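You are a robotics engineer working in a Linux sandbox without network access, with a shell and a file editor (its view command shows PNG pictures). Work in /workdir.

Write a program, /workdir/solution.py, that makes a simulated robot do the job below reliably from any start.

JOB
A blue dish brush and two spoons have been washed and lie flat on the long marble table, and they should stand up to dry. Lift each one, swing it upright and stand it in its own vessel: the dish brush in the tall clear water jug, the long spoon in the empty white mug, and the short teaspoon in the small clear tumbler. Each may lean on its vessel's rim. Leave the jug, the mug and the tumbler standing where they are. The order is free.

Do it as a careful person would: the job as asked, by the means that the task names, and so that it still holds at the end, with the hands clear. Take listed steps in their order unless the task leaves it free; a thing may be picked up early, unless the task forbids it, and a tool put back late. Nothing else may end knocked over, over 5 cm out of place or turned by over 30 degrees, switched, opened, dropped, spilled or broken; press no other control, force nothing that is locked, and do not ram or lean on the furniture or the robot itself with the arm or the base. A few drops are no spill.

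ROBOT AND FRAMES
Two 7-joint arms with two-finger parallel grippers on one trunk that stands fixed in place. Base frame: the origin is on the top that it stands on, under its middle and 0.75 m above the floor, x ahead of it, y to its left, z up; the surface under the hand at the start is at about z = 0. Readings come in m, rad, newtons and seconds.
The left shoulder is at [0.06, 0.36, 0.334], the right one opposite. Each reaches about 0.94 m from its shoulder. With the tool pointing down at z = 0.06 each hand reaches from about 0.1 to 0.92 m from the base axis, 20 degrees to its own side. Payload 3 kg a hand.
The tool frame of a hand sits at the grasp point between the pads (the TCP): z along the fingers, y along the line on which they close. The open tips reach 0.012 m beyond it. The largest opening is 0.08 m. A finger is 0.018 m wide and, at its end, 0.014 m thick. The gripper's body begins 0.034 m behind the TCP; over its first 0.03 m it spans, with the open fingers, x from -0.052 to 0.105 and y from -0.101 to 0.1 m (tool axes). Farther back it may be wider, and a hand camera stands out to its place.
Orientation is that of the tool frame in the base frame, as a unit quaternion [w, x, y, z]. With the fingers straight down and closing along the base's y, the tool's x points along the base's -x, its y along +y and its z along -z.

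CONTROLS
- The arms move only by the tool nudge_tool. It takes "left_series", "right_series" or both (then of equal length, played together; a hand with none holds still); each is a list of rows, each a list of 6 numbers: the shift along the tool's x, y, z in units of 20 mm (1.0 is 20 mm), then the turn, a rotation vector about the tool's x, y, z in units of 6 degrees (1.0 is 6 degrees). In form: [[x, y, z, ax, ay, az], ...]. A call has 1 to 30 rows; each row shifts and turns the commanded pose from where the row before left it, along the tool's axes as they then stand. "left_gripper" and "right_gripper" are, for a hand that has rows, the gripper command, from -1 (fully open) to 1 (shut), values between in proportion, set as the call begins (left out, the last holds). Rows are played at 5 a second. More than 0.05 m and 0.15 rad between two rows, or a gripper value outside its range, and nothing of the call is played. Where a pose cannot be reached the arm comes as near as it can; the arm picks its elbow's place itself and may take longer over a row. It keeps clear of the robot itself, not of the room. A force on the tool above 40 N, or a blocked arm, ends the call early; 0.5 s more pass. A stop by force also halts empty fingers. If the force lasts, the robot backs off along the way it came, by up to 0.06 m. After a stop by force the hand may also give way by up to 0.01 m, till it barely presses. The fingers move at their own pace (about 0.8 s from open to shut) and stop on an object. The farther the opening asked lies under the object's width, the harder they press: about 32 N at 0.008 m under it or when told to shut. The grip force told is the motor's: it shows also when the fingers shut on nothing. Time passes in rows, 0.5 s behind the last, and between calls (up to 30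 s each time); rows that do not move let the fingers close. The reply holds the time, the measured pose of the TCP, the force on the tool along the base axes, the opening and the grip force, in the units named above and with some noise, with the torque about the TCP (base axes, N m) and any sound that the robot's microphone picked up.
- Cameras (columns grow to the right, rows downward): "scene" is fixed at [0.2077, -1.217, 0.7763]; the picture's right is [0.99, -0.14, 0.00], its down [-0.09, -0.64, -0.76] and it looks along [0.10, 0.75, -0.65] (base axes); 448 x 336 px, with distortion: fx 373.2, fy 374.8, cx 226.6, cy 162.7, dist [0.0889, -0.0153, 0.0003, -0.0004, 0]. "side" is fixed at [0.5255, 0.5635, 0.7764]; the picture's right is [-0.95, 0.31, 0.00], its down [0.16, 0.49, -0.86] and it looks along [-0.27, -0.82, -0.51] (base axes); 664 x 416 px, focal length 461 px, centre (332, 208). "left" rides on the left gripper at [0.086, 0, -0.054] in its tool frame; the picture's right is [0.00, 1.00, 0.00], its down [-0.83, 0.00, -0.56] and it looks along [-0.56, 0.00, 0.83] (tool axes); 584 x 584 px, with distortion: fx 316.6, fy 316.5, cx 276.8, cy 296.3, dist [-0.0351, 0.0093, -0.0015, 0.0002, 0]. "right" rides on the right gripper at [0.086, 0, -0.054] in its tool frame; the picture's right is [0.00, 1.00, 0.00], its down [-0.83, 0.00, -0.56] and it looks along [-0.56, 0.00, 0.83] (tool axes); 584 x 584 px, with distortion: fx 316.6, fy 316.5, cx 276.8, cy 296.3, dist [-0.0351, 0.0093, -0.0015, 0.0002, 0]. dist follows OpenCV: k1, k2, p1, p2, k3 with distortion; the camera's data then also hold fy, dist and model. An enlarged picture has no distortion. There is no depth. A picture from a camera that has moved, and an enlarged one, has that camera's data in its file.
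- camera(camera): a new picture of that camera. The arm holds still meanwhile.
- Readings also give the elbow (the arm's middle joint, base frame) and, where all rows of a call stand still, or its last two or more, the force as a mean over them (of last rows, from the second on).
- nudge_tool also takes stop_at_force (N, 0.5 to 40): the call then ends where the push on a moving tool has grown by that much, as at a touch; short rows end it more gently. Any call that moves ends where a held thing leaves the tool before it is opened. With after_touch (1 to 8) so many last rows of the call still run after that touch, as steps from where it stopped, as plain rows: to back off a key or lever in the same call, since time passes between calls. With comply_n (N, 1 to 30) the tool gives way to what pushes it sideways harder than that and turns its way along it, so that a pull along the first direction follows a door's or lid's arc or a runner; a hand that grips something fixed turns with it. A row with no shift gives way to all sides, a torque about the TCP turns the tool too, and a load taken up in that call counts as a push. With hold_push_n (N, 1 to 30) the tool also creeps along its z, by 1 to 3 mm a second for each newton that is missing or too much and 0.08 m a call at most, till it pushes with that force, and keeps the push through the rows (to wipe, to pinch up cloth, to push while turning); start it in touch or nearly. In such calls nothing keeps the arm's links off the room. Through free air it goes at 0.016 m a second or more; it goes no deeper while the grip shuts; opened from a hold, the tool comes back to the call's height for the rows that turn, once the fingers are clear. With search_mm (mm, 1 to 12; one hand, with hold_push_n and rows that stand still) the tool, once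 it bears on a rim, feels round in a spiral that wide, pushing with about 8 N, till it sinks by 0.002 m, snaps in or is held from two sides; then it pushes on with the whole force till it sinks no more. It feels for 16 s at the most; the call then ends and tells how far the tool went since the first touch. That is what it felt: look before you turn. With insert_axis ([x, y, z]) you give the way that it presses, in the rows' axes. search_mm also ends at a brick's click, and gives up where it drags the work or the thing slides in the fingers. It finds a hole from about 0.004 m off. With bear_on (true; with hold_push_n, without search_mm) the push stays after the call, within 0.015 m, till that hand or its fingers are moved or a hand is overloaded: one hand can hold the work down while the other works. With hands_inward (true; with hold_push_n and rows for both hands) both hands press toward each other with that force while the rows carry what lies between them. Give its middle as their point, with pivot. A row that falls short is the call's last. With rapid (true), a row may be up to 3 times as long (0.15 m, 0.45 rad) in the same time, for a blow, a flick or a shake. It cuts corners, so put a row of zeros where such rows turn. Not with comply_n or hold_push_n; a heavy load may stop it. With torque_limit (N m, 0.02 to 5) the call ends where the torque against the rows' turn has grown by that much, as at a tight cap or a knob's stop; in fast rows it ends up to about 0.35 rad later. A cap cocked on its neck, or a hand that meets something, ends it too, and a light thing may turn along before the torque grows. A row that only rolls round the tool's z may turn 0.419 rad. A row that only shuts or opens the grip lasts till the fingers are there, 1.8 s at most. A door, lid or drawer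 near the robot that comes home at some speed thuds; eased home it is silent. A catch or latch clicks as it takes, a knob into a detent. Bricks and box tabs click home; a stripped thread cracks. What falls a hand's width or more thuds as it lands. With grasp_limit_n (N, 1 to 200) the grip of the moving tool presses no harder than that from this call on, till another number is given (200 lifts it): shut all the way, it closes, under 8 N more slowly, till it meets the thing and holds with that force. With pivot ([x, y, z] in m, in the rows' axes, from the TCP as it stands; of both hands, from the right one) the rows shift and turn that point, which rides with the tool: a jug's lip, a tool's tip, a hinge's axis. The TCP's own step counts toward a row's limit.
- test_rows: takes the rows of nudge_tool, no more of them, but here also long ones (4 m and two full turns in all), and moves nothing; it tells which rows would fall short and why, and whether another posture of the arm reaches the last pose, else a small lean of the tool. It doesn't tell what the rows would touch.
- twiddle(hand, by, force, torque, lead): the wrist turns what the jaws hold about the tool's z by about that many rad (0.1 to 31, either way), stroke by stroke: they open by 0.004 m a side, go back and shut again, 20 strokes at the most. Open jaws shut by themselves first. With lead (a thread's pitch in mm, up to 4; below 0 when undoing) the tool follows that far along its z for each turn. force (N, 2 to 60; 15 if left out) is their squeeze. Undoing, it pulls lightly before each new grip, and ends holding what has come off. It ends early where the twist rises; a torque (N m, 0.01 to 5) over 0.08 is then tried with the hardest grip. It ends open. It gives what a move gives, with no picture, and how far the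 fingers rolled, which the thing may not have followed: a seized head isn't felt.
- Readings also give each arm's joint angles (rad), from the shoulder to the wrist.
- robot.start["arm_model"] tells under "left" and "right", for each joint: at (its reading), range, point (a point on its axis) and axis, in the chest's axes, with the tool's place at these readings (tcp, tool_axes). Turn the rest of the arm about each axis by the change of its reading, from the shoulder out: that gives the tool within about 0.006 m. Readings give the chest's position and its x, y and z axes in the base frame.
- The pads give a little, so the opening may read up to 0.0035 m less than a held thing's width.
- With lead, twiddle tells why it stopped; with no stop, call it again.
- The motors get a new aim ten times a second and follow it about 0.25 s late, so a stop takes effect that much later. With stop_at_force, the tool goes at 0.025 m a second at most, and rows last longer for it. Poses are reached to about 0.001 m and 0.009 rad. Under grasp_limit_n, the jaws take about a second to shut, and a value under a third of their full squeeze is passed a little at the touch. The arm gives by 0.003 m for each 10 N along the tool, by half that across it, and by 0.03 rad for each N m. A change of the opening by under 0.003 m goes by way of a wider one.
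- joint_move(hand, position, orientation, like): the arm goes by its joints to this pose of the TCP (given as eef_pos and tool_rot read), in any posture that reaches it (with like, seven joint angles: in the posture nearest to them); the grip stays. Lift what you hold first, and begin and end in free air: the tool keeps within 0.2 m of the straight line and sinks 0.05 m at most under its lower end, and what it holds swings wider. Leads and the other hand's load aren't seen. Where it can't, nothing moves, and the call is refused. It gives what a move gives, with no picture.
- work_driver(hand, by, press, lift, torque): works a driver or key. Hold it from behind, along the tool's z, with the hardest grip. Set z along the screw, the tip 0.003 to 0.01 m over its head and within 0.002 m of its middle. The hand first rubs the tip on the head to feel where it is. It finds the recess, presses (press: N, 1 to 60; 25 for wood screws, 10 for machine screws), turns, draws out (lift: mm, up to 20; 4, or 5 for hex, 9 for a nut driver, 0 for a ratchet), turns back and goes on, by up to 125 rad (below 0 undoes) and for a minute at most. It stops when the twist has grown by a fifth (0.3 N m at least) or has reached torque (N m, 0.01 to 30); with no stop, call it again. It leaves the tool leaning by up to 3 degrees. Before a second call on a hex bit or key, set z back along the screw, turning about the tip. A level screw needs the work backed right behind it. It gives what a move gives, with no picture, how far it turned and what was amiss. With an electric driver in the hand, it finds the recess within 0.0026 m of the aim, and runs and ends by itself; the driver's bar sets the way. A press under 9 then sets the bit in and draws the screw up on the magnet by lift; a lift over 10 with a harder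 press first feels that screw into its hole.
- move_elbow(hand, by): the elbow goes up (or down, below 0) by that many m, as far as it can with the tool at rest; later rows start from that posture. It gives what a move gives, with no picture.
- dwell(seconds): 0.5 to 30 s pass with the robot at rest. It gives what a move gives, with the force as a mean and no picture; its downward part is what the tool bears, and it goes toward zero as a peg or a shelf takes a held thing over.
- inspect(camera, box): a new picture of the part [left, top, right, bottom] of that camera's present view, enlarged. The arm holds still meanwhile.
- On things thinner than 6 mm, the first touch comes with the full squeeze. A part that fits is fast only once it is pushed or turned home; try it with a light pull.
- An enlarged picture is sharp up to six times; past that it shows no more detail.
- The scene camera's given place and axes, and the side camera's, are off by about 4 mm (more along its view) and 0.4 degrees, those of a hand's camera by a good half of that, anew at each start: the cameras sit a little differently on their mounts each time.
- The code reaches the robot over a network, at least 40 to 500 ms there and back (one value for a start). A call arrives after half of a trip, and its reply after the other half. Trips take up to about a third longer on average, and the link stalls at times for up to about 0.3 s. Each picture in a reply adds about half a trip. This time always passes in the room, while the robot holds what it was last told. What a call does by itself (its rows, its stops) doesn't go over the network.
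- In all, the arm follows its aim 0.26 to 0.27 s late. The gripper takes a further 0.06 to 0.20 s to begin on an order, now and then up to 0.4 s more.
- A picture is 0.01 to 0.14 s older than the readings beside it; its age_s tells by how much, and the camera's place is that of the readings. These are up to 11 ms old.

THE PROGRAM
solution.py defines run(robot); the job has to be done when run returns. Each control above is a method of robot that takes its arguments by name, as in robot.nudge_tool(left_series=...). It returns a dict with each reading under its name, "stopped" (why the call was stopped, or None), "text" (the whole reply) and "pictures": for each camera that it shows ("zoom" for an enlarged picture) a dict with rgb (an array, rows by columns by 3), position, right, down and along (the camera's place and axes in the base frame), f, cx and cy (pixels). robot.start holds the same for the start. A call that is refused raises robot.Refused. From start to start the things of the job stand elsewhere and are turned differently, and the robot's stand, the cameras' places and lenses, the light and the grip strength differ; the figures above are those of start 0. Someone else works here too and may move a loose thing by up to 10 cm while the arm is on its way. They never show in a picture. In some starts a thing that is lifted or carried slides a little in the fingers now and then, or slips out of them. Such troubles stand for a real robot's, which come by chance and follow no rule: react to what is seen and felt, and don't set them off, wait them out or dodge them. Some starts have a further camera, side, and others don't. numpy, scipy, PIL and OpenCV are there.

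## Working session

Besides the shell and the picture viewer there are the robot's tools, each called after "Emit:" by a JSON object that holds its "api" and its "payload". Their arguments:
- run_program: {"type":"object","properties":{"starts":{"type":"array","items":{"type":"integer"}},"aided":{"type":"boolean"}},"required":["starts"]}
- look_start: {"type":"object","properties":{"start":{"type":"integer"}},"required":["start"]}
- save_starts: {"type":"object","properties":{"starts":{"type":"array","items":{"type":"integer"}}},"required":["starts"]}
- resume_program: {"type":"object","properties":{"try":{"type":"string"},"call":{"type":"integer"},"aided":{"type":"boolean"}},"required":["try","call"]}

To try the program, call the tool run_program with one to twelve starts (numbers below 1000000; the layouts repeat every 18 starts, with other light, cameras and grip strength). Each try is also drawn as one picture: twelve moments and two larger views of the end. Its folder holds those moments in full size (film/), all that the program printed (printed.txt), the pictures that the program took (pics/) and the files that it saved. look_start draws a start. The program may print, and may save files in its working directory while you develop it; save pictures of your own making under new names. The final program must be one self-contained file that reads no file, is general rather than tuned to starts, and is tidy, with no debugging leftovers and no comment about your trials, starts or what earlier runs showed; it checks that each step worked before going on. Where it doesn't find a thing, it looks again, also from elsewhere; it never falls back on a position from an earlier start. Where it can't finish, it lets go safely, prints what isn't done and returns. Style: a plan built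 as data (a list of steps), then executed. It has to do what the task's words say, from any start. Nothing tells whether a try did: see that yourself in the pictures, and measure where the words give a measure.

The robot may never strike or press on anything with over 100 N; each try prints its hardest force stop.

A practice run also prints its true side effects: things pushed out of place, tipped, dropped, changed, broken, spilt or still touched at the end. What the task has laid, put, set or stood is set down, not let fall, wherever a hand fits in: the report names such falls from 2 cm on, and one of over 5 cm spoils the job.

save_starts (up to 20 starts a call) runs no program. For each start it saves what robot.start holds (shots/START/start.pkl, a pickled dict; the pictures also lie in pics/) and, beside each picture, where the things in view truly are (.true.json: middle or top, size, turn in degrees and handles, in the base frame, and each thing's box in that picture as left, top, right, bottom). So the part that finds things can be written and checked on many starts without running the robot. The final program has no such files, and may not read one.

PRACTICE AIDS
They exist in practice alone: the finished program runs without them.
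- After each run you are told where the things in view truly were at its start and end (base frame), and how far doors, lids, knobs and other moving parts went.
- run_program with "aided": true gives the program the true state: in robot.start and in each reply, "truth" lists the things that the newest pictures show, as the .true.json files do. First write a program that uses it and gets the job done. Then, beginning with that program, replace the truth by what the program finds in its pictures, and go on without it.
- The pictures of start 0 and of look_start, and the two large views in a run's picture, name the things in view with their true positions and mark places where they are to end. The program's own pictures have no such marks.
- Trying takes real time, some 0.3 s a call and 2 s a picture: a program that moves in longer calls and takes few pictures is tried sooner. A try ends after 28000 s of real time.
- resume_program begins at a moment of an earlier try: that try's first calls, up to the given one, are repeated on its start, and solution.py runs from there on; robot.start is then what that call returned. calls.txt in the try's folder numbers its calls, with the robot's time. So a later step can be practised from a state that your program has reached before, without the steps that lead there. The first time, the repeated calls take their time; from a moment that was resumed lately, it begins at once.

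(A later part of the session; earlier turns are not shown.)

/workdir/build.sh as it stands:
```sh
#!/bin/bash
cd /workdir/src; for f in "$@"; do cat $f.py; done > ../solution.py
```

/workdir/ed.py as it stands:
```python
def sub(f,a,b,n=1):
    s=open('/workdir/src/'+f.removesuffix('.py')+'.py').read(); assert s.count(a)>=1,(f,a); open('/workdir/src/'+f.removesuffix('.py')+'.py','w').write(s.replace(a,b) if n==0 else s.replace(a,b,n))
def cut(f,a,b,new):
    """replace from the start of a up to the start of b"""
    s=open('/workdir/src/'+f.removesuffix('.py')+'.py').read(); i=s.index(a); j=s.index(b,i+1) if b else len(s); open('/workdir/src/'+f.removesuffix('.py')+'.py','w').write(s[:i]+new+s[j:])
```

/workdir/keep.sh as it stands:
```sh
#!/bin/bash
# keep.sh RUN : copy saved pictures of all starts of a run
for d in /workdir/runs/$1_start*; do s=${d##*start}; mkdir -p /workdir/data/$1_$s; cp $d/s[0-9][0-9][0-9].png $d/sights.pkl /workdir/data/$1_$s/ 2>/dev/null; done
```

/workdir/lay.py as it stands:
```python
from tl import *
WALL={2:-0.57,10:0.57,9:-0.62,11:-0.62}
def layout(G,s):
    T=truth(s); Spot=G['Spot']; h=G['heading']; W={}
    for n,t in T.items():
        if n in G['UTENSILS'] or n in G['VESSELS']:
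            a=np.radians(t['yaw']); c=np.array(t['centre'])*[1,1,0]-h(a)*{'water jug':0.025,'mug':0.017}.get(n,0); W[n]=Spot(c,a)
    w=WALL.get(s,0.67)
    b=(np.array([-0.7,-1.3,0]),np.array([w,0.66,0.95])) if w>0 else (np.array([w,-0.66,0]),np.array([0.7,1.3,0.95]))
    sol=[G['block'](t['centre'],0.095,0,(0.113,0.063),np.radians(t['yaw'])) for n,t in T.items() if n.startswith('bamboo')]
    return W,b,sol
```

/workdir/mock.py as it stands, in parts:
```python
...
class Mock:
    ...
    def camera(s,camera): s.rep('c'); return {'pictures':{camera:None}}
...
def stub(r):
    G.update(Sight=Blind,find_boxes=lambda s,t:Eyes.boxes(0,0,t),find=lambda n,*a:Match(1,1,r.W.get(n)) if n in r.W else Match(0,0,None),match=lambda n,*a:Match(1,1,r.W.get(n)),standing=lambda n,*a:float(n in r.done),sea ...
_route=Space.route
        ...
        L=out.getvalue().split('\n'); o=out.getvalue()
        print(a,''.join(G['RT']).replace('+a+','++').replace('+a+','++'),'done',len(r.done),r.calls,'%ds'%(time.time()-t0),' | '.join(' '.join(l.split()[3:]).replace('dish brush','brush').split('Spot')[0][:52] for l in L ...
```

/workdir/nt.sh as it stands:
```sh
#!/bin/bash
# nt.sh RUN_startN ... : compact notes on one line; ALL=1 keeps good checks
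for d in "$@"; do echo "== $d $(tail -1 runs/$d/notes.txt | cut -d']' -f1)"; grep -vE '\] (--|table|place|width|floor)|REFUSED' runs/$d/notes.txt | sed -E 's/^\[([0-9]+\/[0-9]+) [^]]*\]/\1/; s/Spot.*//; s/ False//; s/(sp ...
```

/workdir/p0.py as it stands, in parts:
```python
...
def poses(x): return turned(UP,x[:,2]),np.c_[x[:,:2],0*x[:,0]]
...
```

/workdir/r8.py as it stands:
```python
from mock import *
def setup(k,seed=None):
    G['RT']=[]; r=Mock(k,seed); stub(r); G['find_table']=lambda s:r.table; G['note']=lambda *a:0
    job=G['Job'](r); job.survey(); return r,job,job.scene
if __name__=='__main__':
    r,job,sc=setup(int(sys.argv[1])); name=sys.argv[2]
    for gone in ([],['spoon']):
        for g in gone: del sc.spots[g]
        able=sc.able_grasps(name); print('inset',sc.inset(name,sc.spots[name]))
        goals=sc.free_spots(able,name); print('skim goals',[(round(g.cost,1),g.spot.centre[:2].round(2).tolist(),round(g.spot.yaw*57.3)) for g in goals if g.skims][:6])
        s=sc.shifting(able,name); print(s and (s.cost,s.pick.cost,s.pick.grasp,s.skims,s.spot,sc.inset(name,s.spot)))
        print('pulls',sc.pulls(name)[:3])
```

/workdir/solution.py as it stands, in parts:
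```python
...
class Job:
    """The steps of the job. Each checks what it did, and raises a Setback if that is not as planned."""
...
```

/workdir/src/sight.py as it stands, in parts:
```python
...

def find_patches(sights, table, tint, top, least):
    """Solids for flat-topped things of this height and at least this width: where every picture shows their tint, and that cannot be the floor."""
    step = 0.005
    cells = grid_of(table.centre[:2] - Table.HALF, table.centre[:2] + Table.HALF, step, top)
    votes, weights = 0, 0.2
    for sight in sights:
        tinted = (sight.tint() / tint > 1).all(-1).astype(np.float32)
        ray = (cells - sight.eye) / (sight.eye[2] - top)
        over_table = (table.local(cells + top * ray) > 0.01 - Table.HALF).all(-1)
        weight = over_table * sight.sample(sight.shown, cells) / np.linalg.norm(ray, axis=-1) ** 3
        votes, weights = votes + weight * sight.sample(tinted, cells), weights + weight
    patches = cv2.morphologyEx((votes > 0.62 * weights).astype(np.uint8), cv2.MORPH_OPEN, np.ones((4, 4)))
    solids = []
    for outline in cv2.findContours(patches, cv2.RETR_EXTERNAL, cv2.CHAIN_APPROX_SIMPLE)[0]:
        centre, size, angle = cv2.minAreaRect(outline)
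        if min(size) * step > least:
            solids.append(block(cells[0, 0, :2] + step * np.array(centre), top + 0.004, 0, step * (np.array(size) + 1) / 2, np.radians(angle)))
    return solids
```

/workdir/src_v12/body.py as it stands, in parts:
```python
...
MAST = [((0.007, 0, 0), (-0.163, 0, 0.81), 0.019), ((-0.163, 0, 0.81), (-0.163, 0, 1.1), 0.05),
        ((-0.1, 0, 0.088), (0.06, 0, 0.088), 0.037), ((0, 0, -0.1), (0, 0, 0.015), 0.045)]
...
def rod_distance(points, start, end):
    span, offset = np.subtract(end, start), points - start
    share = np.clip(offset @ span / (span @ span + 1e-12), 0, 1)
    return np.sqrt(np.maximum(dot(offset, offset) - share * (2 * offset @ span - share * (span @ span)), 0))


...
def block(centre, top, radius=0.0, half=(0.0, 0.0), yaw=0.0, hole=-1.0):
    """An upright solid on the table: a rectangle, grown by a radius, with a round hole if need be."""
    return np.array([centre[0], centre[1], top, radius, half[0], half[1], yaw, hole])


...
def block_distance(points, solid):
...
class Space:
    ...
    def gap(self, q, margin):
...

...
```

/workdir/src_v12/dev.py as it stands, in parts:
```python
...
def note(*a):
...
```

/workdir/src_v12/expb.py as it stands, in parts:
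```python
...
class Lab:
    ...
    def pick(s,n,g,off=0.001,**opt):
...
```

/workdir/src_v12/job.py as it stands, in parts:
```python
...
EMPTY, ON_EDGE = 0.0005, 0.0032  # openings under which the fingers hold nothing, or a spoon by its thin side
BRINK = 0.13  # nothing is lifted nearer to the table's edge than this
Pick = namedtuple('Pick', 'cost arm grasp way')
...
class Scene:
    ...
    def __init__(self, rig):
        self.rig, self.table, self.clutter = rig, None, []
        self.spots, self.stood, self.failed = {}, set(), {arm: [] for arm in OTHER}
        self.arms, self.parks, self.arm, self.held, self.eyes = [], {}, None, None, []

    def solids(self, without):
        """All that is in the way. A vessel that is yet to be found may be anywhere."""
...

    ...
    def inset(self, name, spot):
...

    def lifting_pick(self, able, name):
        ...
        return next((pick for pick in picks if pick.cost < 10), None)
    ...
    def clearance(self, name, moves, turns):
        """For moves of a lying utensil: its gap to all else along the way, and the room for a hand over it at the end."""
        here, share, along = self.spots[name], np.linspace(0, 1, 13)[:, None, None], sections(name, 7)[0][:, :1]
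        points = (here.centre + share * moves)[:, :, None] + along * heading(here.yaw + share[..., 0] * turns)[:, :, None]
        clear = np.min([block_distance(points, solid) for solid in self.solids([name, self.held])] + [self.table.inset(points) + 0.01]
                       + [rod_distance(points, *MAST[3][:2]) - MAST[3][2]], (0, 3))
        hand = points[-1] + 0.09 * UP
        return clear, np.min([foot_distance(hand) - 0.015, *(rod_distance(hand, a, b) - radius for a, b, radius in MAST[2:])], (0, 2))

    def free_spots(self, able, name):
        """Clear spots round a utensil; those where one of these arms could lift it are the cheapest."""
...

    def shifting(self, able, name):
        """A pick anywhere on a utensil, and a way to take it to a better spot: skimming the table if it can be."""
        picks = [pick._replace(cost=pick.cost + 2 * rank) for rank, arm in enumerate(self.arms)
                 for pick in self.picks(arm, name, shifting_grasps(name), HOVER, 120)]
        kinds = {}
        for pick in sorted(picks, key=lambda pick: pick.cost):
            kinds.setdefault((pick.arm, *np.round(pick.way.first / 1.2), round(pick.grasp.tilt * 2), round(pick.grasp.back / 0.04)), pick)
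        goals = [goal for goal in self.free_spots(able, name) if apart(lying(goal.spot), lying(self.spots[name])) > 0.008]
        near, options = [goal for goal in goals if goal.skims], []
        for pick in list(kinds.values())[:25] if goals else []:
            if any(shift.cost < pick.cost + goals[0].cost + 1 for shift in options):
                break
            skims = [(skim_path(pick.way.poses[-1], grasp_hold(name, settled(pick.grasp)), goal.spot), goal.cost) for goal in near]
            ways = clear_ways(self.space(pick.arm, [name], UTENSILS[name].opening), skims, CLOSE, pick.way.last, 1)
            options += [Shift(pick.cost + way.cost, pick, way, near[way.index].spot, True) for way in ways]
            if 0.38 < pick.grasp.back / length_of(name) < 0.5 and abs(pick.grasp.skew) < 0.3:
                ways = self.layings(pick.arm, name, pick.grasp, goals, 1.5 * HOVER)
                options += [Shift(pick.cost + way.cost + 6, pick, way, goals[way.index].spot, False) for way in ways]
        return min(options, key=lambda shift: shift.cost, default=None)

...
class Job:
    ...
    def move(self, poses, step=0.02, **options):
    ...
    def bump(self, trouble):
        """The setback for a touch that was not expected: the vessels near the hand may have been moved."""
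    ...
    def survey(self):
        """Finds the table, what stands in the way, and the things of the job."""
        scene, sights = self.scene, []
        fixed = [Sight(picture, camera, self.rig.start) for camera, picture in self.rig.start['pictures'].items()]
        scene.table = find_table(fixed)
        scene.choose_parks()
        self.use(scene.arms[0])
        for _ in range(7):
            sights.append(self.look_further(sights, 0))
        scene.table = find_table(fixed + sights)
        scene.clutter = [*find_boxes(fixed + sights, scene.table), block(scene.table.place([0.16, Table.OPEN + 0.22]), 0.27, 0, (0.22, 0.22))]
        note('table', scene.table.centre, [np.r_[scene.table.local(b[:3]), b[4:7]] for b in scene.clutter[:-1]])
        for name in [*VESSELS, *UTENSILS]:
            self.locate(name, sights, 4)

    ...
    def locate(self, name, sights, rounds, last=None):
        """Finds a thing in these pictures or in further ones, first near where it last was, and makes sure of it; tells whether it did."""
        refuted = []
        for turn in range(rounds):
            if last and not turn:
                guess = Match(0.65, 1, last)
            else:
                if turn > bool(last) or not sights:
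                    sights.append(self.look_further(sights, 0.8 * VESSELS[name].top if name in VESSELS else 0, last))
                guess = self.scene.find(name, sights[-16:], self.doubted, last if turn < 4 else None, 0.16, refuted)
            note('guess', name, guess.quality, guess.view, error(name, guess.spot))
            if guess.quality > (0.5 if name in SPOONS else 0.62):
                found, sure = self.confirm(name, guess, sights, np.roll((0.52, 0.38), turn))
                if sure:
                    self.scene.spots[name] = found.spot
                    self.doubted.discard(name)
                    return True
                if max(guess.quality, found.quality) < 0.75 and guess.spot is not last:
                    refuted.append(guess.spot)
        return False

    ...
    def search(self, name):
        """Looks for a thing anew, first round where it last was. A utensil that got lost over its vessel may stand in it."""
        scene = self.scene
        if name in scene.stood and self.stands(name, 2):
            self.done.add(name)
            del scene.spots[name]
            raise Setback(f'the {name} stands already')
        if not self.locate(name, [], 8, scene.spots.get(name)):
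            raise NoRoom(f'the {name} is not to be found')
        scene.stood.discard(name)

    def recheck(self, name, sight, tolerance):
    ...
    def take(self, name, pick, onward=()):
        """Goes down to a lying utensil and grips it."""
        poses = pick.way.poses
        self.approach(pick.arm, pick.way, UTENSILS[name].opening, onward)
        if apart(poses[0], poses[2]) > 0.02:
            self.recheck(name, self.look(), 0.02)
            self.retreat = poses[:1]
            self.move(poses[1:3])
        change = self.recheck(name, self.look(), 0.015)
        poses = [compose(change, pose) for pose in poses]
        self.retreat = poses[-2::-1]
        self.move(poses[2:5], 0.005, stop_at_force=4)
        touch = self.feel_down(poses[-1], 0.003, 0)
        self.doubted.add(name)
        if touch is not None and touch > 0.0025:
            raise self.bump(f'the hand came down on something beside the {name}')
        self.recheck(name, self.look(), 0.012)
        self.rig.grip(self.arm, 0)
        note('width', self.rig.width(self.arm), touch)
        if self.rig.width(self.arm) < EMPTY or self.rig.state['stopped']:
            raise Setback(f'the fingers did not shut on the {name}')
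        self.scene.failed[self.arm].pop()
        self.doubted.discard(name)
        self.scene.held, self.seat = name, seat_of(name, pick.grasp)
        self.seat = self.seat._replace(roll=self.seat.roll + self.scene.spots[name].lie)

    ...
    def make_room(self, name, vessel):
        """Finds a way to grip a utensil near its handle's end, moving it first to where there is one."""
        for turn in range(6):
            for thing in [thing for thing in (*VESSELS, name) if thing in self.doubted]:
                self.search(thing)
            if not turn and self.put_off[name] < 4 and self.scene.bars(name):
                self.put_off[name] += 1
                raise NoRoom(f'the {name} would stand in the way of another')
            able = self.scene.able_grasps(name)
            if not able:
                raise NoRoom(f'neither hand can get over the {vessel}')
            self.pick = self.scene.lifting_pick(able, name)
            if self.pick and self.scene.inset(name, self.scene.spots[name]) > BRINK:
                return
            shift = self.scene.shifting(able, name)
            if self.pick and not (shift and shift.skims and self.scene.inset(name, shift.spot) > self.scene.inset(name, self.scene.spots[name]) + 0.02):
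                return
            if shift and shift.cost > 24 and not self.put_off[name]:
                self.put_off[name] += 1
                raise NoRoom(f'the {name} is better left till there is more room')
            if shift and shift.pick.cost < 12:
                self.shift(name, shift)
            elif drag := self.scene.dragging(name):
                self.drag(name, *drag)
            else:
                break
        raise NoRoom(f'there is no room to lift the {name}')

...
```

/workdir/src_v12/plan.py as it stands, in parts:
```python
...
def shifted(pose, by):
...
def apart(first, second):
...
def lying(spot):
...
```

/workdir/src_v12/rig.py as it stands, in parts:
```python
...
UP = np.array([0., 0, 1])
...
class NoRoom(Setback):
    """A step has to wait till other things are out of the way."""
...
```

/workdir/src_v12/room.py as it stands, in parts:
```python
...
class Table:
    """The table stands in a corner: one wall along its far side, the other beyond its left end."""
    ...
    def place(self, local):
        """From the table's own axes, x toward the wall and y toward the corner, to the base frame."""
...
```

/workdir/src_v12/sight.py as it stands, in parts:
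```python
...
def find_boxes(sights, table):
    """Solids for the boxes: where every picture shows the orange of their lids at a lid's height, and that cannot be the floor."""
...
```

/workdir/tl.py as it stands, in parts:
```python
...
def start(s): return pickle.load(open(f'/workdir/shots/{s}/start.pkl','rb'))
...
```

```bash
cd /workdir; export OMP_NUM_THREADS=1; cat > e_.py <<'EOF'
from ed import *
sub('sight','def find_patches(sights, table, tint, top, least):','''BOX, CLOTH = dict(tint=[0.12, 0.3], top=0.09, least=0.11), dict(tint=[-0.02, -0.11], top=0.006, least=0.07)


def find_patches(sights, table, tint, top, least):''')
sub('job','self.rig, self.table, self.clutter = rig, None, []','self.rig, self.table, self.clutter, self.cloths = rig, None, [], []')
sub('job','''        scene.clutter = [*find_boxes(fixed + sights, scene.table), block(scene.table.place([0.16, Table.OPEN + 0.22]), 0.27, 0, (0.22, 0.22))]
''','''        boxes, scene.cloths = (find_patches(fixed + sights, scene.table, **kind) for kind in (BOX, CLOTH))
        scene.clutter = [*boxes, block(scene.table.place([0.16, Table.OPEN + 0.22]), 0.27, 0, (0.22, 0.22))]
''')
sub('job','''        """For moves of a lying utensil: its gap to all else along the way, and the room for a hand over it at the end."""''',
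'''        """For moves of a lying utensil: its gap to all else along the way, save a cloth that it leaves, and the room for a hand over it at the end."""''')
sub('job','''        clear = np.min([block_distance(points, solid) for solid in self.solids([name, self.held])] + [self.table.inset(points) + 0.01]
                       + [rod_distance(points, *MAST[3][:2]) - MAST[3][2]], (0, 3))
''','''        gaps = [block_distance(points, cloth) for cloth in self.cloths]
        gaps = [np.where((gap < gap[0] - 0.003) | (share == 1), gap, 1) for gap in gaps]
        gaps += [block_distance(points, solid) for solid in self.solids([name, self.held])]
        clear = np.min([*gaps, self.table.inset(points) + 0.01, rod_distance(points, *MAST[3][:2]) - MAST[3][2]], (0, 3))
''')
sub('job','''        if touch is not None and touch > 0.0025:
            raise self.bump(f'the hand came down on something beside the {name}')
''','''        if touch is not None and touch > 0.0025:
            if touch > 0.016 or all(block_distance(poses[-1][1], cloth) > 0.035 for cloth in self.scene.cloths):
                raise self.bump(f'the hand came down on something beside the {name}')
            self.move([shifted(poses[-1], (touch + 0.001) * UP)])
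''')
sub('job','''                    self.doubted.discard(name)
                    return True
''','''                    self.scene.stood.discard(name)
                    self.doubted.discard(name)
                    return True
''')
sub('job','''        if not self.locate(name, [], 8, scene.spots.get(name)):
            raise NoRoom(f'the {name} is not to be found')
        scene.stood.discard(name)
''','''        if name == 'teaspoon' and 'spoon' in self.doubted - self.done:  # or else the long spoon could be taken for it
            self.locate('spoon', [], 4, scene.spots.get('spoon'))
        if not self.locate(name, [], 8, scene.spots.get(name)):
            raise NoRoom(f'the {name} is not to be found')
''')
cut('job','            self.pick = self.scene.lifting_pick(able, name)','            elif drag :=','''            self.pick, inset = self.scene.lifting_pick(able, name), self.scene.inset(name, self.scene.spots[name])
            if self.pick and inset > BRINK:
                return
            shift = self.scene.shifting(able, name, inset + 0.02 if self.pick else -np.inf)
            if self.pick: note('brink', name, inset, shift and (shift.cost, shift.skims, self.scene.inset(name, shift.spot)))  # dev
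            if not self.put_off[name] and ((shift and shift.cost > 24) or (self.pick and not (shift and shift.skims))):
                self.put_off[name] += 1
                raise NoRoom(f'the {name} is better left till there is more room')
            if shift and shift.pick.cost < 12:
                self.shift(name, shift)
            elif self.pick:
                return
''')
sub('job','''    def shifting(self, able, name):
        """A pick anywhere on a utensil, and a way to take it to a better spot: skimming the table if it can be."""''','''    def shifting(self, able, name, inset):
        """A pick anywhere on a utensil, and a way to take it to a better spot at least this far from the edge: skimming the table if it can be."""''')
sub('job','''        goals = [goal for goal in self.free_spots(able, name) if apart(lying(goal.spot), lying(self.spots[name])) > 0.008]
''','''        goals = [goal for goal in self.free_spots(able, name)
                 if apart(lying(goal.spot), lying(self.spots[name])) > 0.008 and self.inset(name, goal.spot) > inset]
''')
EOF
python3 e_.py
sed -i "s/find_boxes=lambda s,t:Eyes.boxes(0,0,t)/find_patches=lambda s,t,tint,top,least:Eyes.boxes(0,0,t) if top>0.05 else [block(t.place([0.009,0.225]),0.01,0,(0.081,0.097),0.21)]/; s/or '\] rake' in l/or '] brink' in l/" mock.py
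sed -i "s/sc.shifting(able,name)/sc.shifting(able,name,-1)/" r8.py
python3 r8.py 13 teaspoon; (python3 mock.py 13 0 1 2 3 4 5 6 7 > /tmp/o1 & python3 mock.py 8 9 10 11 12 14 15 16 17 > /tmp/o2; wait); cut -c1-700 /tmp/o1 /tmp/o2
```

```text
inset 0.03030030454253546
skim goals [(np.float64(6.3), [0.17, 0.03], 121), (np.float64(29.4), [0.2, -0.03], -29), (np.float64(29.7), [0.2, -0.03], -4), (np.float64(30.1), [0.17, 0.03], 96), (np.float64(30.2), [0.2, -0.03], 21), (np.float64(30.2), [0.15, -0.05], -4)]
None
pulls [(array([ 0.015, -0.037,  0.   ]), np.float64(3.046446449006193)), (array([-0.  , -0.04,  0.  ]), np.float64(3.4131765539834165)), (array([ 0.028, -0.028,  0.   ]), np.float64(3.7645675915981456))]
inset 0.03030030454253546
skim goals [(np.float64(5.0), [0.15, -0.16], -129), (np.float64(5.4), [0.2, -0.18], -79), (np.float64(5.7), [0.16, -0.11], 121), (np.float64(5.9), [0.15, -0.16], 171), (np.float64(6.2), [0.12, -0.01], 121), (np.float64(6.3), [0.17, 0.03], 121)]
(np.float64(38.738829465525946), np.float64(6.464003754485147), Grasp(cost=3.45, back=np.float64(0.0671328), tilt=np.float64(0.8726646259971648), side=1, skew=np.float64(0.4188790204786391)), True, Spot(centre=array([ 0.216, -0.106,  0.   ]), yaw=np.float64(0.3665191429188092), lie=0), np.float64(0.26030030454253544))
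pulls [(array([ 0.074, -0.031,  0.   ]), np.float64(1.1781061954680698)), (array([0.16, 0.  , 0.  ]), np.float64(1.8853431795928652)), (array([0.12, 0.  , 0.  ]), np.float64(2.0572735317780277))]
13 +++++++++++++++++++++++++++++a done 3 {'j': 144, 'c': 52, 'n': 92} 38s brink teaspoon 0.03 None | shift left spoon (0.45, 0.091, -0.175, 1.0, 0.0) ski | brink teaspoon 0.03 (np.float64(39.70214114723131),  | shift right teaspoon (3.45, 0.067, 0.873, 1.0, 0.419 | brink brush 0.02 (np.float64(15.306780436411884), Tr | shift right brush (2.125, 0.05, 0.785, 1.0, 0.0) ski | brink brush 0.11 (np.float64(8.316104497133708), Tru | shift right brush (0.35, 0.099, 0.175, -1.0, 0.0) sk ['SETBACK the teaspoon is better left till there is more room'] 
0 +++++++++++++++++++++++a-a3+b++++a done 3 {'j': 130, 'c': 49, 'n': 82} 32s shift left teaspoon (0.1, 0.056, 0.0, 1.0, 0.0) skim | shift left spoon (0.1, 0.076, -0.0, -1.0, 0.0) skim  | shift right brush (0.6, 0.099, 0.349, -1.0, 0.0) ski [] 
1 ++++++++++++++++++++++++++a3++++a done 3 {'j': 148, 'c': 52, 'n': 89} 37s drag left teaspoon 7.063 [ 0.17 -0.284 0.018] [-0.24 | dragged [0.028 0.028 0. ] -0.001 None | brink teaspoon 0.123 (np.float64(15.747234417028759) | shift right teaspoon (4.85, 0.018, 0.873, 1.0, 0.419 | shift left spoon (0.1, 0.076, -0.0, -1.0, 0.0) skim  | shift right brush (0.45, 0.119, -0.175, -1.0, 0.0) s [] 
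2 ++++++++++++++++++a-a+b++++a-a-b-c-a-b3+c++++a done 3 {'j': 180, 'c': 52, 'n': 91} 54s drag left teaspoon 7.124 [-0.061 0.444 0.025] [ 0.47 | dragged [0. 0.16 0. ] -0.001 None | shift left teaspoon (2.2, 0.067, -0.0, -1.0, 0.419)  | shift left spoon (5.25, 0.011, -0.175, 1.0, 0.209) s | shift left brush (0.35, 0.099, 0.175, -1.0, 0.0) HIG ['SETBACK there is no clear way for the left arm'] 
3 ++++++++++++++++++++++a-a+b-a+b+++a done 3 {'j': 125, 'c': 46, 'n': 73} 35s shift right teaspoon (0.45, 0.067, 0.175, 1.0, 0.0)  | shift left brush (0.2, 0.119, 0.0, 1.0, 0.0) HIGH  ['SETBACK the teaspoon is better left till there is more room'] 
4 ++++++++++++++++++++++++++a done 3 {'j': 126, 'c': 46, 'n': 72} 25s shift right spoon (0.6, 0.106, 0.0, 1.0, 0.0) skim  | shift left brush (0.1, 0.099, 0.0, 1.0, 0.0) skim  [] 
5 +++++++++++++++++++++++a-a-b-c-a+b+++a done 3 {'j': 111, 'c': 49, 'n': 83} 41s shift left teaspoon (0.1, 0.056, 0.0, 1.0, 0.0) skim | shift right spoon (0.1, 0.076, 0.0, 1.0, 0.0) skim  | shift left brush (0.6, 0.099, 0.349, -1.0, 0.0) skim | shift right brush (0.35, 0.099, 0.175, 1.0, 0.0) ski ['SETBACK there is no clear way for the left arm'] 
6 ++++++++++++++++a-a-b+c++++a-a+b++++a done 3 {'j': 133, 'c': 49, 'n': 81} 34s brink teaspoon 0.017 (np.float64(10.674082778909451) | shift right teaspoon (2.25, 0.028, 0.873, 1.0, 0.0)  | shift left spoon (0.45, 0.091, 0.175, 1.0, 0.0) skim | shift right brush (0.45, 0.119, 0.175, -1.0, 0.0) sk [] 
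7 ++++++++++++++++++++++++++a done 3 {'j': 102, 'c': 46, 'n': 71} 24s drag left spoon 2.507 [-0.026 -0.192 0.05 ] [-0.585  | dragged [0.111 0.046 0. ] -0.001 None | brink brush 0.024 (np.float64(10.092573050351778), T | shift right brush (0.75, 0.074, 0.175, -1.0, 0.0) sk [] 
8 +++++++++++++++++++++a-a3+b++++a done 3 {'j': 109, 'c': 49, 'n': 82} 30s shift left teaspoon (1.0, 0.042, 0.349, 1.0, 0.0) sk | shift right spoon (0.1, 0.076, 0.0, 1.0, 0.0) skim  | shift right brush (0.35, 0.099, -0.175, -1.0, 0.0) s [] 
9 +++++++++++++++++++++a-a-b-c++++++++a done 3 {'j': 166, 'c': 55, 'n': 100} 42s drag left teaspoon 3.617 [0.004 0.515 0.036] [ 0.631 | dragged [-0.111 0.046 0. ] -0.001 None | shift left spoon (0.925, 0.076, 0.576, 1.0, 0.0) ski | shift left teaspoon (3.25, 0.028, -0.175, 1.0, 0.419 | shift left teaspoon (0.45, 0.067, 0.175, 1.0, 0.0) H | shift left brush (0.925, 0.099, 0.576, 1.0, 0.0) ski ['SETBACK the teaspoon is better left till there is more room', 'SETBACK there is no clear way for the left arm'] 
10 +++++++++++++++++++a-a-b3+c++a-a+b+a-a+b+++a-a+b+a done 3 {'j': 176, 'c': 58, 'n': 110} 79s brink brush 0.084 (np.float64(8.575302649076079), Tr | shift right brush (2.25, 0.05, 0.873, 1.0, 0.0) skim | shift left teaspoon (0.45, 0.067, -0.175, 1.0, 0.0)  | brink teaspoon 0.022 (np.float64(24.630427412543867) | shift left teaspoon (1.225, 0.056, 0.785, 1.0, 0.0)  | brink teaspoon 0.062 (np.float64(22.794001845499192) | shift left teaspoon (1.225, 0.056, 0.785, 1.0, 0.0)  | shift left spoon (2.25, 0.038, -0.175, -1.0, -0.209) | brink spoon 0.1 (np.float64(15.342494470858242), Tru | shift left spoon (1.75, 0.057, 0.873, 1.0, 0.0) skim ['SETBACK the spoon is better left till there is more roo
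11 ++++++++++++++++++++a-a+b+a-a4+b+a done 3 {'j': 106, 'c': 46, 'n': 73} 34s brink brush 0.069 (np.float64(7.392755973892669), Tr | shift left brush (0.1, 0.099, 0.0, 1.0, 0.0) skim  | shift left spoon (0.45, 0.091, 0.175, 1.0, 0.0) HIGH ['SETBACK the spoon is better left till there is more room'] 
12 ++++++++++++++++++++++a-a+b++++a done 3 {'j': 105, 'c': 49, 'n': 81} 30s drag left teaspoon 3.856 [-0.122 -0.193 0.045] [-0.7 | dragged [0.148 0.061 0. ] -0.001 None | shift right spoon (2.5, 0.038, 0.349, 1.0, -0.209) s | shift right brush (0.2, 0.119, -0.0, -1.0, 0.0) skim [] 
14 +++++++++++++++++++++a-a3+b+++++a done 3 {'j': 115, 'c': 49, 'n': 83} 37s shift right teaspoon (1.025, 0.067, -0.576, -1.0, 0. | shift left spoon (0.35, 0.076, -0.175, -1.0, 0.0) sk | brink brush 0.123 (np.float64(19.8377968421104), Fal | brink brush 0.123 (np.float64(19.8377968421104), Fal | shift right brush (0.35, 0.099, 0.175, -1.0, 0.0) HI ['SETBACK the dish brush is better left till there is more room'] 
15 ++++++++++++++++++++a-a+b++++a-a+b+++a done 3 {'j': 133, 'c': 49, 'n': 81} 29s shift left teaspoon (0.2, 0.067, 0.0, 1.0, 0.0) skim | shift left spoon (0.1, 0.076, -0.0, -1.0, 0.0) skim  | shift right brush (0.7, 0.119, -0.349, -1.0, 0.0) HI [] 
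16 ++++++++++++++++++++a-a+b++++a done 3 {'j': 119, 'c': 46, 'n': 72} 24s shift left spoon (1.825, 0.038, 0.576, 1.0, 0.0) ski | shift right brush (0.7, 0.119, -0.349, -1.0, 0.0) sk [] 
17 +++++++++++++++++++a-a3+b++++a done 3 {'j': 96, 'c': 49, 'n': 82} 28s shift right teaspoon (1.325, 0.067, 0.785, 1.0, 0.0) | shift right spoon (0.1, 0.076, 0.0, 1.0, 0.0) skim  | shift right brush (1.1, 0.099, -0.0, -1.0, 0.209) sk [] 
```

```bash
cd /workdir; export OMP_NUM_THREADS=1; cat > e_.py <<'EOF'
from ed import *
sub('job','''            if not self.put_off[name] and ((shift and shift.cost > 24) or (self.pick and not (shift and shift.skims))):
''','''            stuck = self.pick and not (shift and shift.skims)
            if stuck and inset > 0.7 * BRINK:
                return
            if not self.put_off[name] and (stuck or (shift and shift.cost > 24)):
''')
sub('job',"BRINK = 0.13  # nothing is lifted nearer to the table's edge than this","BRINK = 0.13  # what lies nearer to the table's edge is moved inward before it is lifted")
EOF
python3 e_.py; ./build.sh kin cam body rig things plan room sight shapes eyes dev job main; cat src/dev.py; W=110 N=60 ./nt.sh 043_start340 | cut -c1-2500; ls tries | tail -3 2>/dev/null; ls
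```

```text
import time, json, pickle, resource
np.set_printoptions(precision=3, suppress=True, linewidth=200)
LOG = {'t0': time.time(), 'n': 0, 'truth': {}, 'force': 0}
def note(*a):
    a = [tuple(round(float(v), 3) for v in x) if type(x).__name__ == 'Grasp' else round(float(x), 3) if isinstance(x, float) else x for x in a]
    print('[%d/%d %ds %dM]' % (LOG['n'], LOG.get('pic', 0), time.time() - LOG['t0'], resource.getrusage(0).ru_maxrss / 1024), *a, flush=True, file=None if LOG.get('loud') else open('notes.txt', 'a'))
def remember(reply):
    for t in reply.get('truth', []):
        if t['name'] == 'mug' and 'mug' in LOG['truth'] and np.linalg.norm(np.subtract(t['centre'], LOG['truth']['mug']['centre'])) > 0.17: continue
        if t['name'] in UTENSILS or t['name'] in VESSELS: LOG['truth'][t['name']] = t
def error(name, spot):
    t = LOG['truth'].get(name)
    if spot is None: return None
    if not t: return 'at %.3f %.3f %.0f lie %.1f' % (*spot.centre[:2], np.degrees(spot.yaw), spot.lie)
    a = np.radians(t['yaw']); e = (spot.centre - np.array(t['centre']) + heading(a) * {'water jug': 0.025, 'mug': 0.017}.get(name, 0)) @ turned(UP, a) * 1000
    return 'e %.0f %.0f' % (e[0], e[1]) + ('' if name in ('mug', 'tumbler') else ' %.0f' % ((np.degrees(spot.yaw - a) + 180) % 360 - 180)) + (' lie %.0f/%.0f' % (np.degrees(spot.lie), t['tilt']) if spot.lie or t['tilt'] > 30 else '')
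def seat_error(name, seat, pose):
    t = LOG['truth'].get(name)
    if not t: return ''
    R, p = compose(pose, seated(name, seat)); cz = {'spoon': 0.009, 'teaspoon': 0.007, 'dish brush': 0.02}[name]
    return 'e %.0f %.0f %.0f' % tuple((p + R @ [0, 0, cz] - t['centre']) @ R * 1000)
def keep(camera, picture, state):
    import inspect
    A = LOG.setdefault('all', [])
    A.append(dict(n=LOG['n'], camera=camera, why=[f.function for f in inspect.stack()[3:9]], task=LOG.get('task'), picture={k: v for k, v in picture.items() if k != 'rgb'}, state={k: v for k, v in state.items() if k not in ('pictures', 'truth', 'text', 'arm_model')}, truth=dict(LOG['truth'])))
    cv2.imwrite('s%03d.png' % (len(A) - 1), np.asarray(picture['rgb'])[..., ::-1]); pickle.dump(A, open('sights.pkl', 'wb'))
class spy:
    def __init__(s, robot):
        s.r, s.start, s.Refused, s.f = robot, robot.start, robot.Refused, open('log.jsonl', 'w'); remember(s.start); s.last = s.start
        for c, p in s.start['pictures'].items(): keep(c, p, s.start)
    def __getattr__(s, k):
        def call(**kw):
            try: r = getattr(s.r, k)(**kw)
            except s.Refused as e:
                note('REFUSED', k, e); s.f.write(json.dumps({'n': LOG['n'], 'call': k, 'kw': kw, 'refused': str(e)}) + '\n'); raise
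            LOG['n'] += 1; remember(r)
            if k == 'camera': keep(kw['camera'], r['pictures'][kw['camera']], s.last); LOG['pic'] = len(LOG['all']) - 1
            elif k == 'inspect': keep(kw['camera'], r['pictures']['zoom'], s.last); LOG['pic'] = len(LOG['all']) - 1
            elif 'left_eef_pos' in r: s.last = r
            s.f.write(json.dumps({'n': LOG['n'], 'call': k, 'kw': kw, 'reply': {a: b for a, b in r.items() if a not in ('pictures',) and (a != 'text' or k == 'test_rows')}}, default=str) + '\n'); s.f.flush()
            if k == 'test_rows' and 'fall short' in r['text']: note('TEST', r['text'][:200])
            if r.get('stopped') and 'as much as was asked' not in r['stopped']: note('STOP', k, r['stopped'][:200])
            return r
        return call
== 043_start340 [490/92 986s 258M
34/11 close jug .68 .76 e 3 -2 44|61/19 lift right tsp (1.0, .03, .68, 1.0, .0) 3.76|78/24 seat tsp 1 .57 [38. 28. 13.  .] e -2 1 2|84/25 seat tsp 1 1.02 [ 31.  30. 178.  -0.] e 4 0 3|87/26 seat tsp 2 .95 [ 32.  29. 179.  -0.] e 4 1 3|102/29 stands tsp 196|102/29 shift left spoon (1.82, .03, .57, 1.0, .0) skim |125/32 lift right spoon (0.0, .06, .78, 1.0, .0) 1.77|146/36 seat spoon 1 1.09 [60. 45.  2.  .] e -0 -0 0|157/37 seat spoon 1 .88 [70. 46.  .  .] e -3 0 4|157/37 close mug .36 .20 e -5 -3|157/37 !! the mug is not where it was|188/42 lift right spoon (0.0, .06, .78, 1.0, .0) 2.19|202/46 seat spoon 1 1.08 [55. 45.  2. -0.] e 1 -0 0|203/46 !! the spoon slipped out of the fingers|204/46 guess spoon .65 1 e 132 -12 -5|207/47 close spoon .19 1.15 e 124 16 -159|207/47 guess spoon .59 .49 e -38 -4 -178|217/51 shift left spoon (0.2, .09, .0, 1.0, .0) skim |232/52 !! the hand came down on something beside the spoon|240/54 close spoonZ .62 1.32 e 0 1 -1|243/55 shift left spoon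 (0.2, .09, -0.0, -1.0, .0) skim |253/56 !! the hand came down on something beside the spoon|255/56 shift right brush (0.45, .11, -0.17, -1.0, .0) skim |278/59 lift right brush (0.0, .02, .78, 1.0, .0) 2.73|295/63 seat brush 1 1.06 [29. 47.  .  .] e -3 -1 2|304/64 seat brush 1 .79 [28. 44. -0. -0.] e -4 -1 4|307/65 seat brush 2 .88 [28. 43.  . -0.] e -4 -1 3|321/68 stands brush 255|328/70 shift right spoon (0.1, .07, .0, 1.0, .0) skim |339/71 !! the hand came down on something beside the spoon|346/73 shift right spoon (1.1, .10, .34, -1.0, .0) skim |357/74 close spoon .62 1.31 e 7 1 -0|361/74 !! the hand came down on something beside the spoon|367/76 shift right spoon (1.0, .05, -0.34, -1.0, .0) skim |375/77 close spoon .60 1.21 e -0 -1 -0|378/77 !! the hand came down on something beside the spoon|388/79 shift right spoon (1.1, .10, .34, 1.0, .0) skim |403/80 !! the hand came down on something beside the spoon|409/82 shift right spoon (0.45, .09, .17, -1.0, .0) skim |421/83 !! the hand came down on something beside the spoon|428/85 shift left spoon (0.85, .10, .17, 1.0, .0) skim |444/86 close spoon .60 1.5 e -6 7 -3|447/86 !! the hand came down on something beside the spoon|449/86 guess spoon .65 1 e -5 8 -3|454/88 shift left spoon (0.1, .07, -0.0, -1.0, .0) skim |465/89 !! the hand came down on something beside the spoon|471/91 shift right spoon (0.1, .07, .0, 1.0, .0) skim |487/92 close spoon .61 1.26 e -0 1 -1|490/92 !! the hand came down on something beside the spoon|
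an10.py
an11.py
an12.py
an13.py
an14.py
an15.py
an16.py
an17.py
an18.py
an19.py
an20.py
an21.py
an22.py
an23.py
an24.py
an25.py
an26.py
an27.py
an28.py
an29.py
an30.py
an31.py
an32.py
an33.py
an34.py
an4.py
an5.py
an6.py
an7.py
an8.py
an9.py
bound.pkl
bound2.pkl
bound3.pkl
build.sh
data
draw.py
ds.py
e1.py
e_.py
ed.py
edge.pkl
errs.py
final.py
final_v1.py
fromlog.py
keep.sh
lay.py
mock.py
nq.sh
nt.sh
p0.py
p1.py
p10.py
p11.py
p12.py
p13.py
p13b.py
p14.py
p15.py
p15b.py
p16.py
p17.py
p17b.py
p18.py
p19.py
p2.py
p20.py
p21.py
p22.py
p22b.py
p23.py
p24.py
p25.py
p26.py
p27.py
p28.py
p29.py
p3.py
p30.py
p31.py
p32.py
p33.py
p34.py
p35.py
p35b.py
p4.py
p5.py
p6.py
p7.py
p8.py
p9.py
pics
q1.py
q10.py
q11.py
q12.py
q13.py
q14.py
q15.py
q16.py
q17.py
q18.py
q19.py
q2.py
q20.py
q21.py
q22.py
q23.py
q24.py
q25.py
q26.py
q27.py
q28.py
q29.py
q3.py
q30.py
q31.py
q32.py
q33.py
q34.py
q35.py
q36.py
q37.py
q38.py
q39.py
q4.py
q40.py
q41.py
q42.py
q43.py
q5.py
q6.py
q7.py
q8.py
q9.py
r1.py
r2.py
r3.py
r4.py
r5.py
r6.py
r7.py
r8.py
r9.py
rl.py
runs
seats.pkl
shots
solution.py
src
src_v1
src_v10
src_v11
src_v12
src_v2
src_v3
src_v4
src_v5
src_v6
src_v7
src_v8
src_v9
st0.pkl
st1.pkl
start0
tl.py
v1.py
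v2.py
v3.py
zF.pkl
zf0.pkl
zf1.pkl
ls: cannot access 'tries': No such file or directory
```

```bash
cd /workdir; cat > skip.sh <<'EOF'
#!/bin/bash
cat >> /workdir/solution.py <<EOT
_locate = Job.locate
def locate(self, name, *a):
    if name in ($1):
        self.done.add(name); self.scene.stood.add(name); return False
    return _locate(self, name, *a)
Job.locate = locate
EOT
EOF
chmod +x skip.sh; ./skip.sh "'teaspoon','dish brush'"; sed -n 318,326p runs/043_start340/calls.txt | cut -c1-100
```

```text
318 492.3 s nudge_tool
319 492.4 s camera
320 494.0 s nudge_tool
321 494.1 s camera
322 495.9 s joint_move
323 497.3 s joint_move
324 498.5 s joint_move
325 500.2 s joint_move
326 502.5 s joint_move
```

Emit:
{"api": "resume_program", "payload": {"try": "043_start340", "call": 326, "aided": true}}

```text
start 340: the program crashed; ended at 503 s after 0 calls; force stops 0; side effects: none; picture: runs/044_start340/film.png
truly, at the start (base frame, m): dish brush middle [0.144, -0.763, 0.02], turned -82.0 degrees; water jug middle [0.369, -0.808, 0.105], turned -168.0 degrees; spoon middle [0.079, -0.18, 0.009], turned 178.0 degrees; mug middle [0.559, -0.716, 0.048], turned -126.0 degrees; teaspoon middle [0.208, -0.373, 0.007], turned 143.0 degrees; tumbler middle [0.301, -0.557, 0.046], turned -145.0 degrees; bamboo lid middle [0.585, -0.13, 0.085], turned -88.0 degrees; bamboo lid middle [0.41, -0.2, 0.085], turned -93.0 degrees; tissue middle [0.407, -0.2, 0.068]
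truly, at the end (base frame, m): dish brush middle [0.379, -0.782, 0.125], turned -60.0 degrees; water jug middle [0.369, -0.808, 0.105], turned -168.0 degrees; spoon middle [0.247, -0.048, 0.013], turned -132.0 degrees; mug middle [0.559, -0.716, 0.048], turned -126.0 degrees; teaspoon middle [0.313, -0.549, 0.066], turned -145.0 degrees; tumbler middle [0.301, -0.557, 0.046], turned -145.0 degrees; bamboo lid middle [0.41, -0.2, 0.085], turned -93.0 degrees; tissue middle [0.407, -0.2, 0.068]; tissue box middle [0.41, -0.2, 0.041], turned -93.0 degrees; bamboo lid middle [0.585, -0.13, 0.085], turned -88.0 degrees; microfibre cloth middle [0.29, 0.047, 0.007]; tissue box middle [0.585, -0.13, 0.041], turned -88.0 degrees; tissue refill pack middle [0.57, 0.12, 0.025]; salt shaker middle [0.33, 0.27, 0.044], turned -90.0 degrees
Traceback (most recent call last):
  File "solution.py", line 2028, in run
    unseen = attempt(job.survey, times=3)
  File "solution.py", line 1993, in attempt
    return step(*arguments)
  File "solution.py", line 1649, in survey
    scene.table = find_table(fixed)
                  ~~~~~~~~~~^^^^^^^
  File "solution.py", line 1005, in find_table
    evidence = (votes / weights).astype(np.float32)
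               ^^^^^^^^^^^^^^^^^^^^^^^^
AttributeError: 'float' object has no attribute 'astype'
```

```bash
cd /workdir; cat >> skip.sh <<'EOF'
cat >> /workdir/solution.py <<EOT
_run = run
def run(robot):
    robot.start['pictures'] = {c: robot.camera(camera=c)['pictures'][c] for c in ('scene', 'left', 'right')}
    _run(robot)
EOT
EOF
./build.sh kin cam body rig things plan room sight shapes eyes dev job main; ./skip.sh "'teaspoon','dish brush'"
```

```text
(no output)
```

Emit:
{"api": "resume_program", "payload": {"try": "043_start340", "call": 326, "aided": true}}

```text
start 340: the program ran to its end; ended at 903 s after 268 calls; force stops 0; side effects: tissue box cloth was pushed out of place; picture: runs/045_start340/film.png
truly, at the start (base frame, m): dish brush middle [0.144, -0.763, 0.02], turned -82.0 degrees; water jug middle [0.369, -0.808, 0.105], turned -168.0 degrees; spoon middle [0.079, -0.18, 0.009], turned 178.0 degrees; mug middle [0.559, -0.716, 0.048], turned -126.0 degrees; teaspoon middle [0.208, -0.373, 0.007], turned 143.0 degrees; tumbler middle [0.301, -0.557, 0.046], turned -145.0 degrees; bamboo lid middle [0.585, -0.13, 0.085], turned -88.0 degrees; bamboo lid middle [0.41, -0.2, 0.085], turned -93.0 degrees; tissue middle [0.407, -0.2, 0.068]
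truly, at the end (base frame, m): dish brush middle [0.379, -0.782, 0.125], turned -60.0 degrees; water jug middle [0.369, -0.808, 0.105], turned -168.0 degrees; spoon middle [0.138, -0.107, 0.013], turned -145.0 degrees; mug middle [0.559, -0.716, 0.048], turned -126.0 degrees; teaspoon middle [0.313, -0.549, 0.066], turned -145.0 degrees; tumbler middle [0.301, -0.557, 0.046], turned -145.0 degrees; bamboo lid middle [0.41, -0.2, 0.085], turned -93.0 degrees
The teaspoon stands in the tumbler.
Not done: the spoon is not in the mug, as the hand came down on something beside the spoon.
The dish brush stands in the water jug.
```

```bash
cd /workdir; ./keep.sh 045 >/dev/null; grep -v guess runs/045_start340/notes.txt | cut -c1-170 | head -60
```

```text
[25/9 46s 176M] table [ 0.29 -0.18  0.  ] [array([0.301, 0.056, 0.067, 0.113, 0.029]), array([ 0.128, -0.016,  0.116,  0.067,  1.518])]
[28/10 54s 205M] close water jug False 1.004 0.875 e 0 1 -0
[30/11 59s 208M] close tumbler False 0.795 1.003 e -1 3
[33/12 64s 209M] close mug False 0.687 0.977 e -1 1
[38/13 75s 241M] close spoon False 0.89 1.225 e 0 -0 -1
[38/13 80s 241M] shift right spoon (1.35, 0.076, -0.175, 1.0, -0.209) skim Spot(centre=array([ 0.143, -0.108,  0.   ]), yaw=np.float64(3.0867803712162023), lie=0) 11.801
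[47/14 95s 241M] close spoon False 0.813 1.215 e 0 2 -2
[52/15 121s 241M] close spoon False 0.631 1.215 e 1 3 -2
[53/15 135s 241M] width 0.008 0.006
[58/16 191s 241M] close spoon False 0.696 1.267 e -0 2 -1
[68/18 203s 241M] close spoon True 0.941 1.5 e -1 2 -0
[71/19 207s 241M] close spoon False 0.668 1.5 e -1 -1 2
[71/19 208s 241M] lift right spoon (0.0, 0.06, 0.785, 1.0, 0.0) 1.813
[79/20 216s 241M] close spoon False 1.172 1.408 e -3 1 0
[81/21 219s 241M] close spoon False 1.094 1.37 e -4 1 1
[84/21 233s 241M] SETBACK the hand came down on something beside the spoon
[89/23 250s 241M] close spoon True 0.705 1.285 e 2 1 -1
[89/23 252s 241M] lift right spoon (0.0, 0.06, 0.785, 1.0, 0.0) 4.23
[100/24 265s 241M] close spoon False 1.16 1.408 e 1 1 0
[102/25 269s 241M] close spoon False 1.089 1.37 e -1 1 0
[105/25 283s 241M] SETBACK the hand came down on something beside the spoon
[110/26 300s 241M] close spoon False 0.918 1.219 e 2 1 -0
[110/26 302s 241M] lift right spoon (1.2, 0.032, 0.785, 1.0, 0.0) 4.82
[116/27 309s 241M] close spoon False 1.024 1.4 e -3 1 0
[118/28 312s 241M] close spoon False 0.974 1.5 e -3 1 0
[121/28 326s 241M] SETBACK the hand came down on something beside the spoon
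[126/29 343s 241M] close spoon False 0.946 1.127 e -1 1 -2
[126/29 344s 241M] lift right spoon (0.0, 0.06, 0.785, 1.0, 0.0) 6.448
[134/30 354s 241M] close spoon False 0.984 1.409 e -2 1 -0
[136/31 358s 241M] close spoon False 0.994 1.37 e -4 1 -0
[139/31 372s 241M] SETBACK the hand came down on something beside the spoon
[145/33 391s 241M] close spoon True 0.809 1.202 e 3 3 -3
[145/33 392s 241M] lift right spoon (1.0, 0.06, 0.681, 1.0, 0.0) 7.969
[153/34 401s 241M] close spoon False 0.984 1.425 e 1 1 -2
[155/35 404s 241M] close spoon False 0.916 1.5 e -0 1 -2
[158/35 419s 241M] SETBACK the hand came down on something beside the spoon
[162/36 437s 241M] close spoon False 0.997 1.28 e -1 1 1
[162/36 438s 241M] lift right spoon (1.2, 0.032, 0.785, 1.0, 0.0) 8.38
[168/37 449s 241M] close spoon False 1.076 1.396 e -3 2 -1
[170/38 453s 241M] close spoon False 0.887 1.5 e -1 1 -1
[173/38 471s 241M] SETBACK the hand came down on something beside the spoon
[180/40 495s 241M] close spoon True 0.686 1.164 e 2 1 -1
[180/40 498s 241M] shift left spoon (0.5, 0.057, -0.0, -1.0, 0.0) skim Spot(centre=array([ 0.139, -0.191,  0.   ]), yaw=np.float64(3.234090158863278), lie=0) 10.169
[191/41 515s 241M] close spoon False 0.612 1.5 e 8 -4 -1
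[194/41 528s 241M] SETBACK the hand came down on something beside the spoon
[200/43 546s 241M] close spoon True 0.932 1.017 e 2 -1 -3
[200/43 548s 241M] lift right spoon (1.0, 0.06, 0.681, 1.0, 0.0) 9.776
[213/44 564s 241M] close spoon False 0.963 1.423 e -1 2 -1
[215/45 567s 241M] close spoon False 0.96 1.5 e -1 2 -2
[218/45 579s 241M] SETBACK the hand came down on something beside the spoon
[223/47 596s 241M] close spoon True 0.821 1.253 e 0 1 -1
[223/47 599s 241M] shift left spoon (0.75, 0.057, 0.175, 1.0, 0.0) skim Spot(centre=array([ 0.139, -0.187,  0.   ]), yaw=np.float64(3.2629935236011076), lie=0) 11.667
[237/48 617s 241M] close spoon False 0.828 1.267 e 0 -1 -0
[240/48 628s 241M] SETBACK the hand came down on something beside the spoon
[247/50 644s 241M] close spoon True 0.884 1.419 e 3 1 -3
[247/50 650s 241M] shift left spoon (1.225, 0.076, 0.785, 1.0, 0.0) skim Spot(centre=array([ 0.135, -0.188,  0.   ]), yaw=np.float64(3.2650115115922387), lie=0) 12.73
[253/51 659s 241M] close spoon False 1.059 1.267 e -1 -1 -1
[257/51 676s 241M] SETBACK the hand came down on something beside the spoon
```

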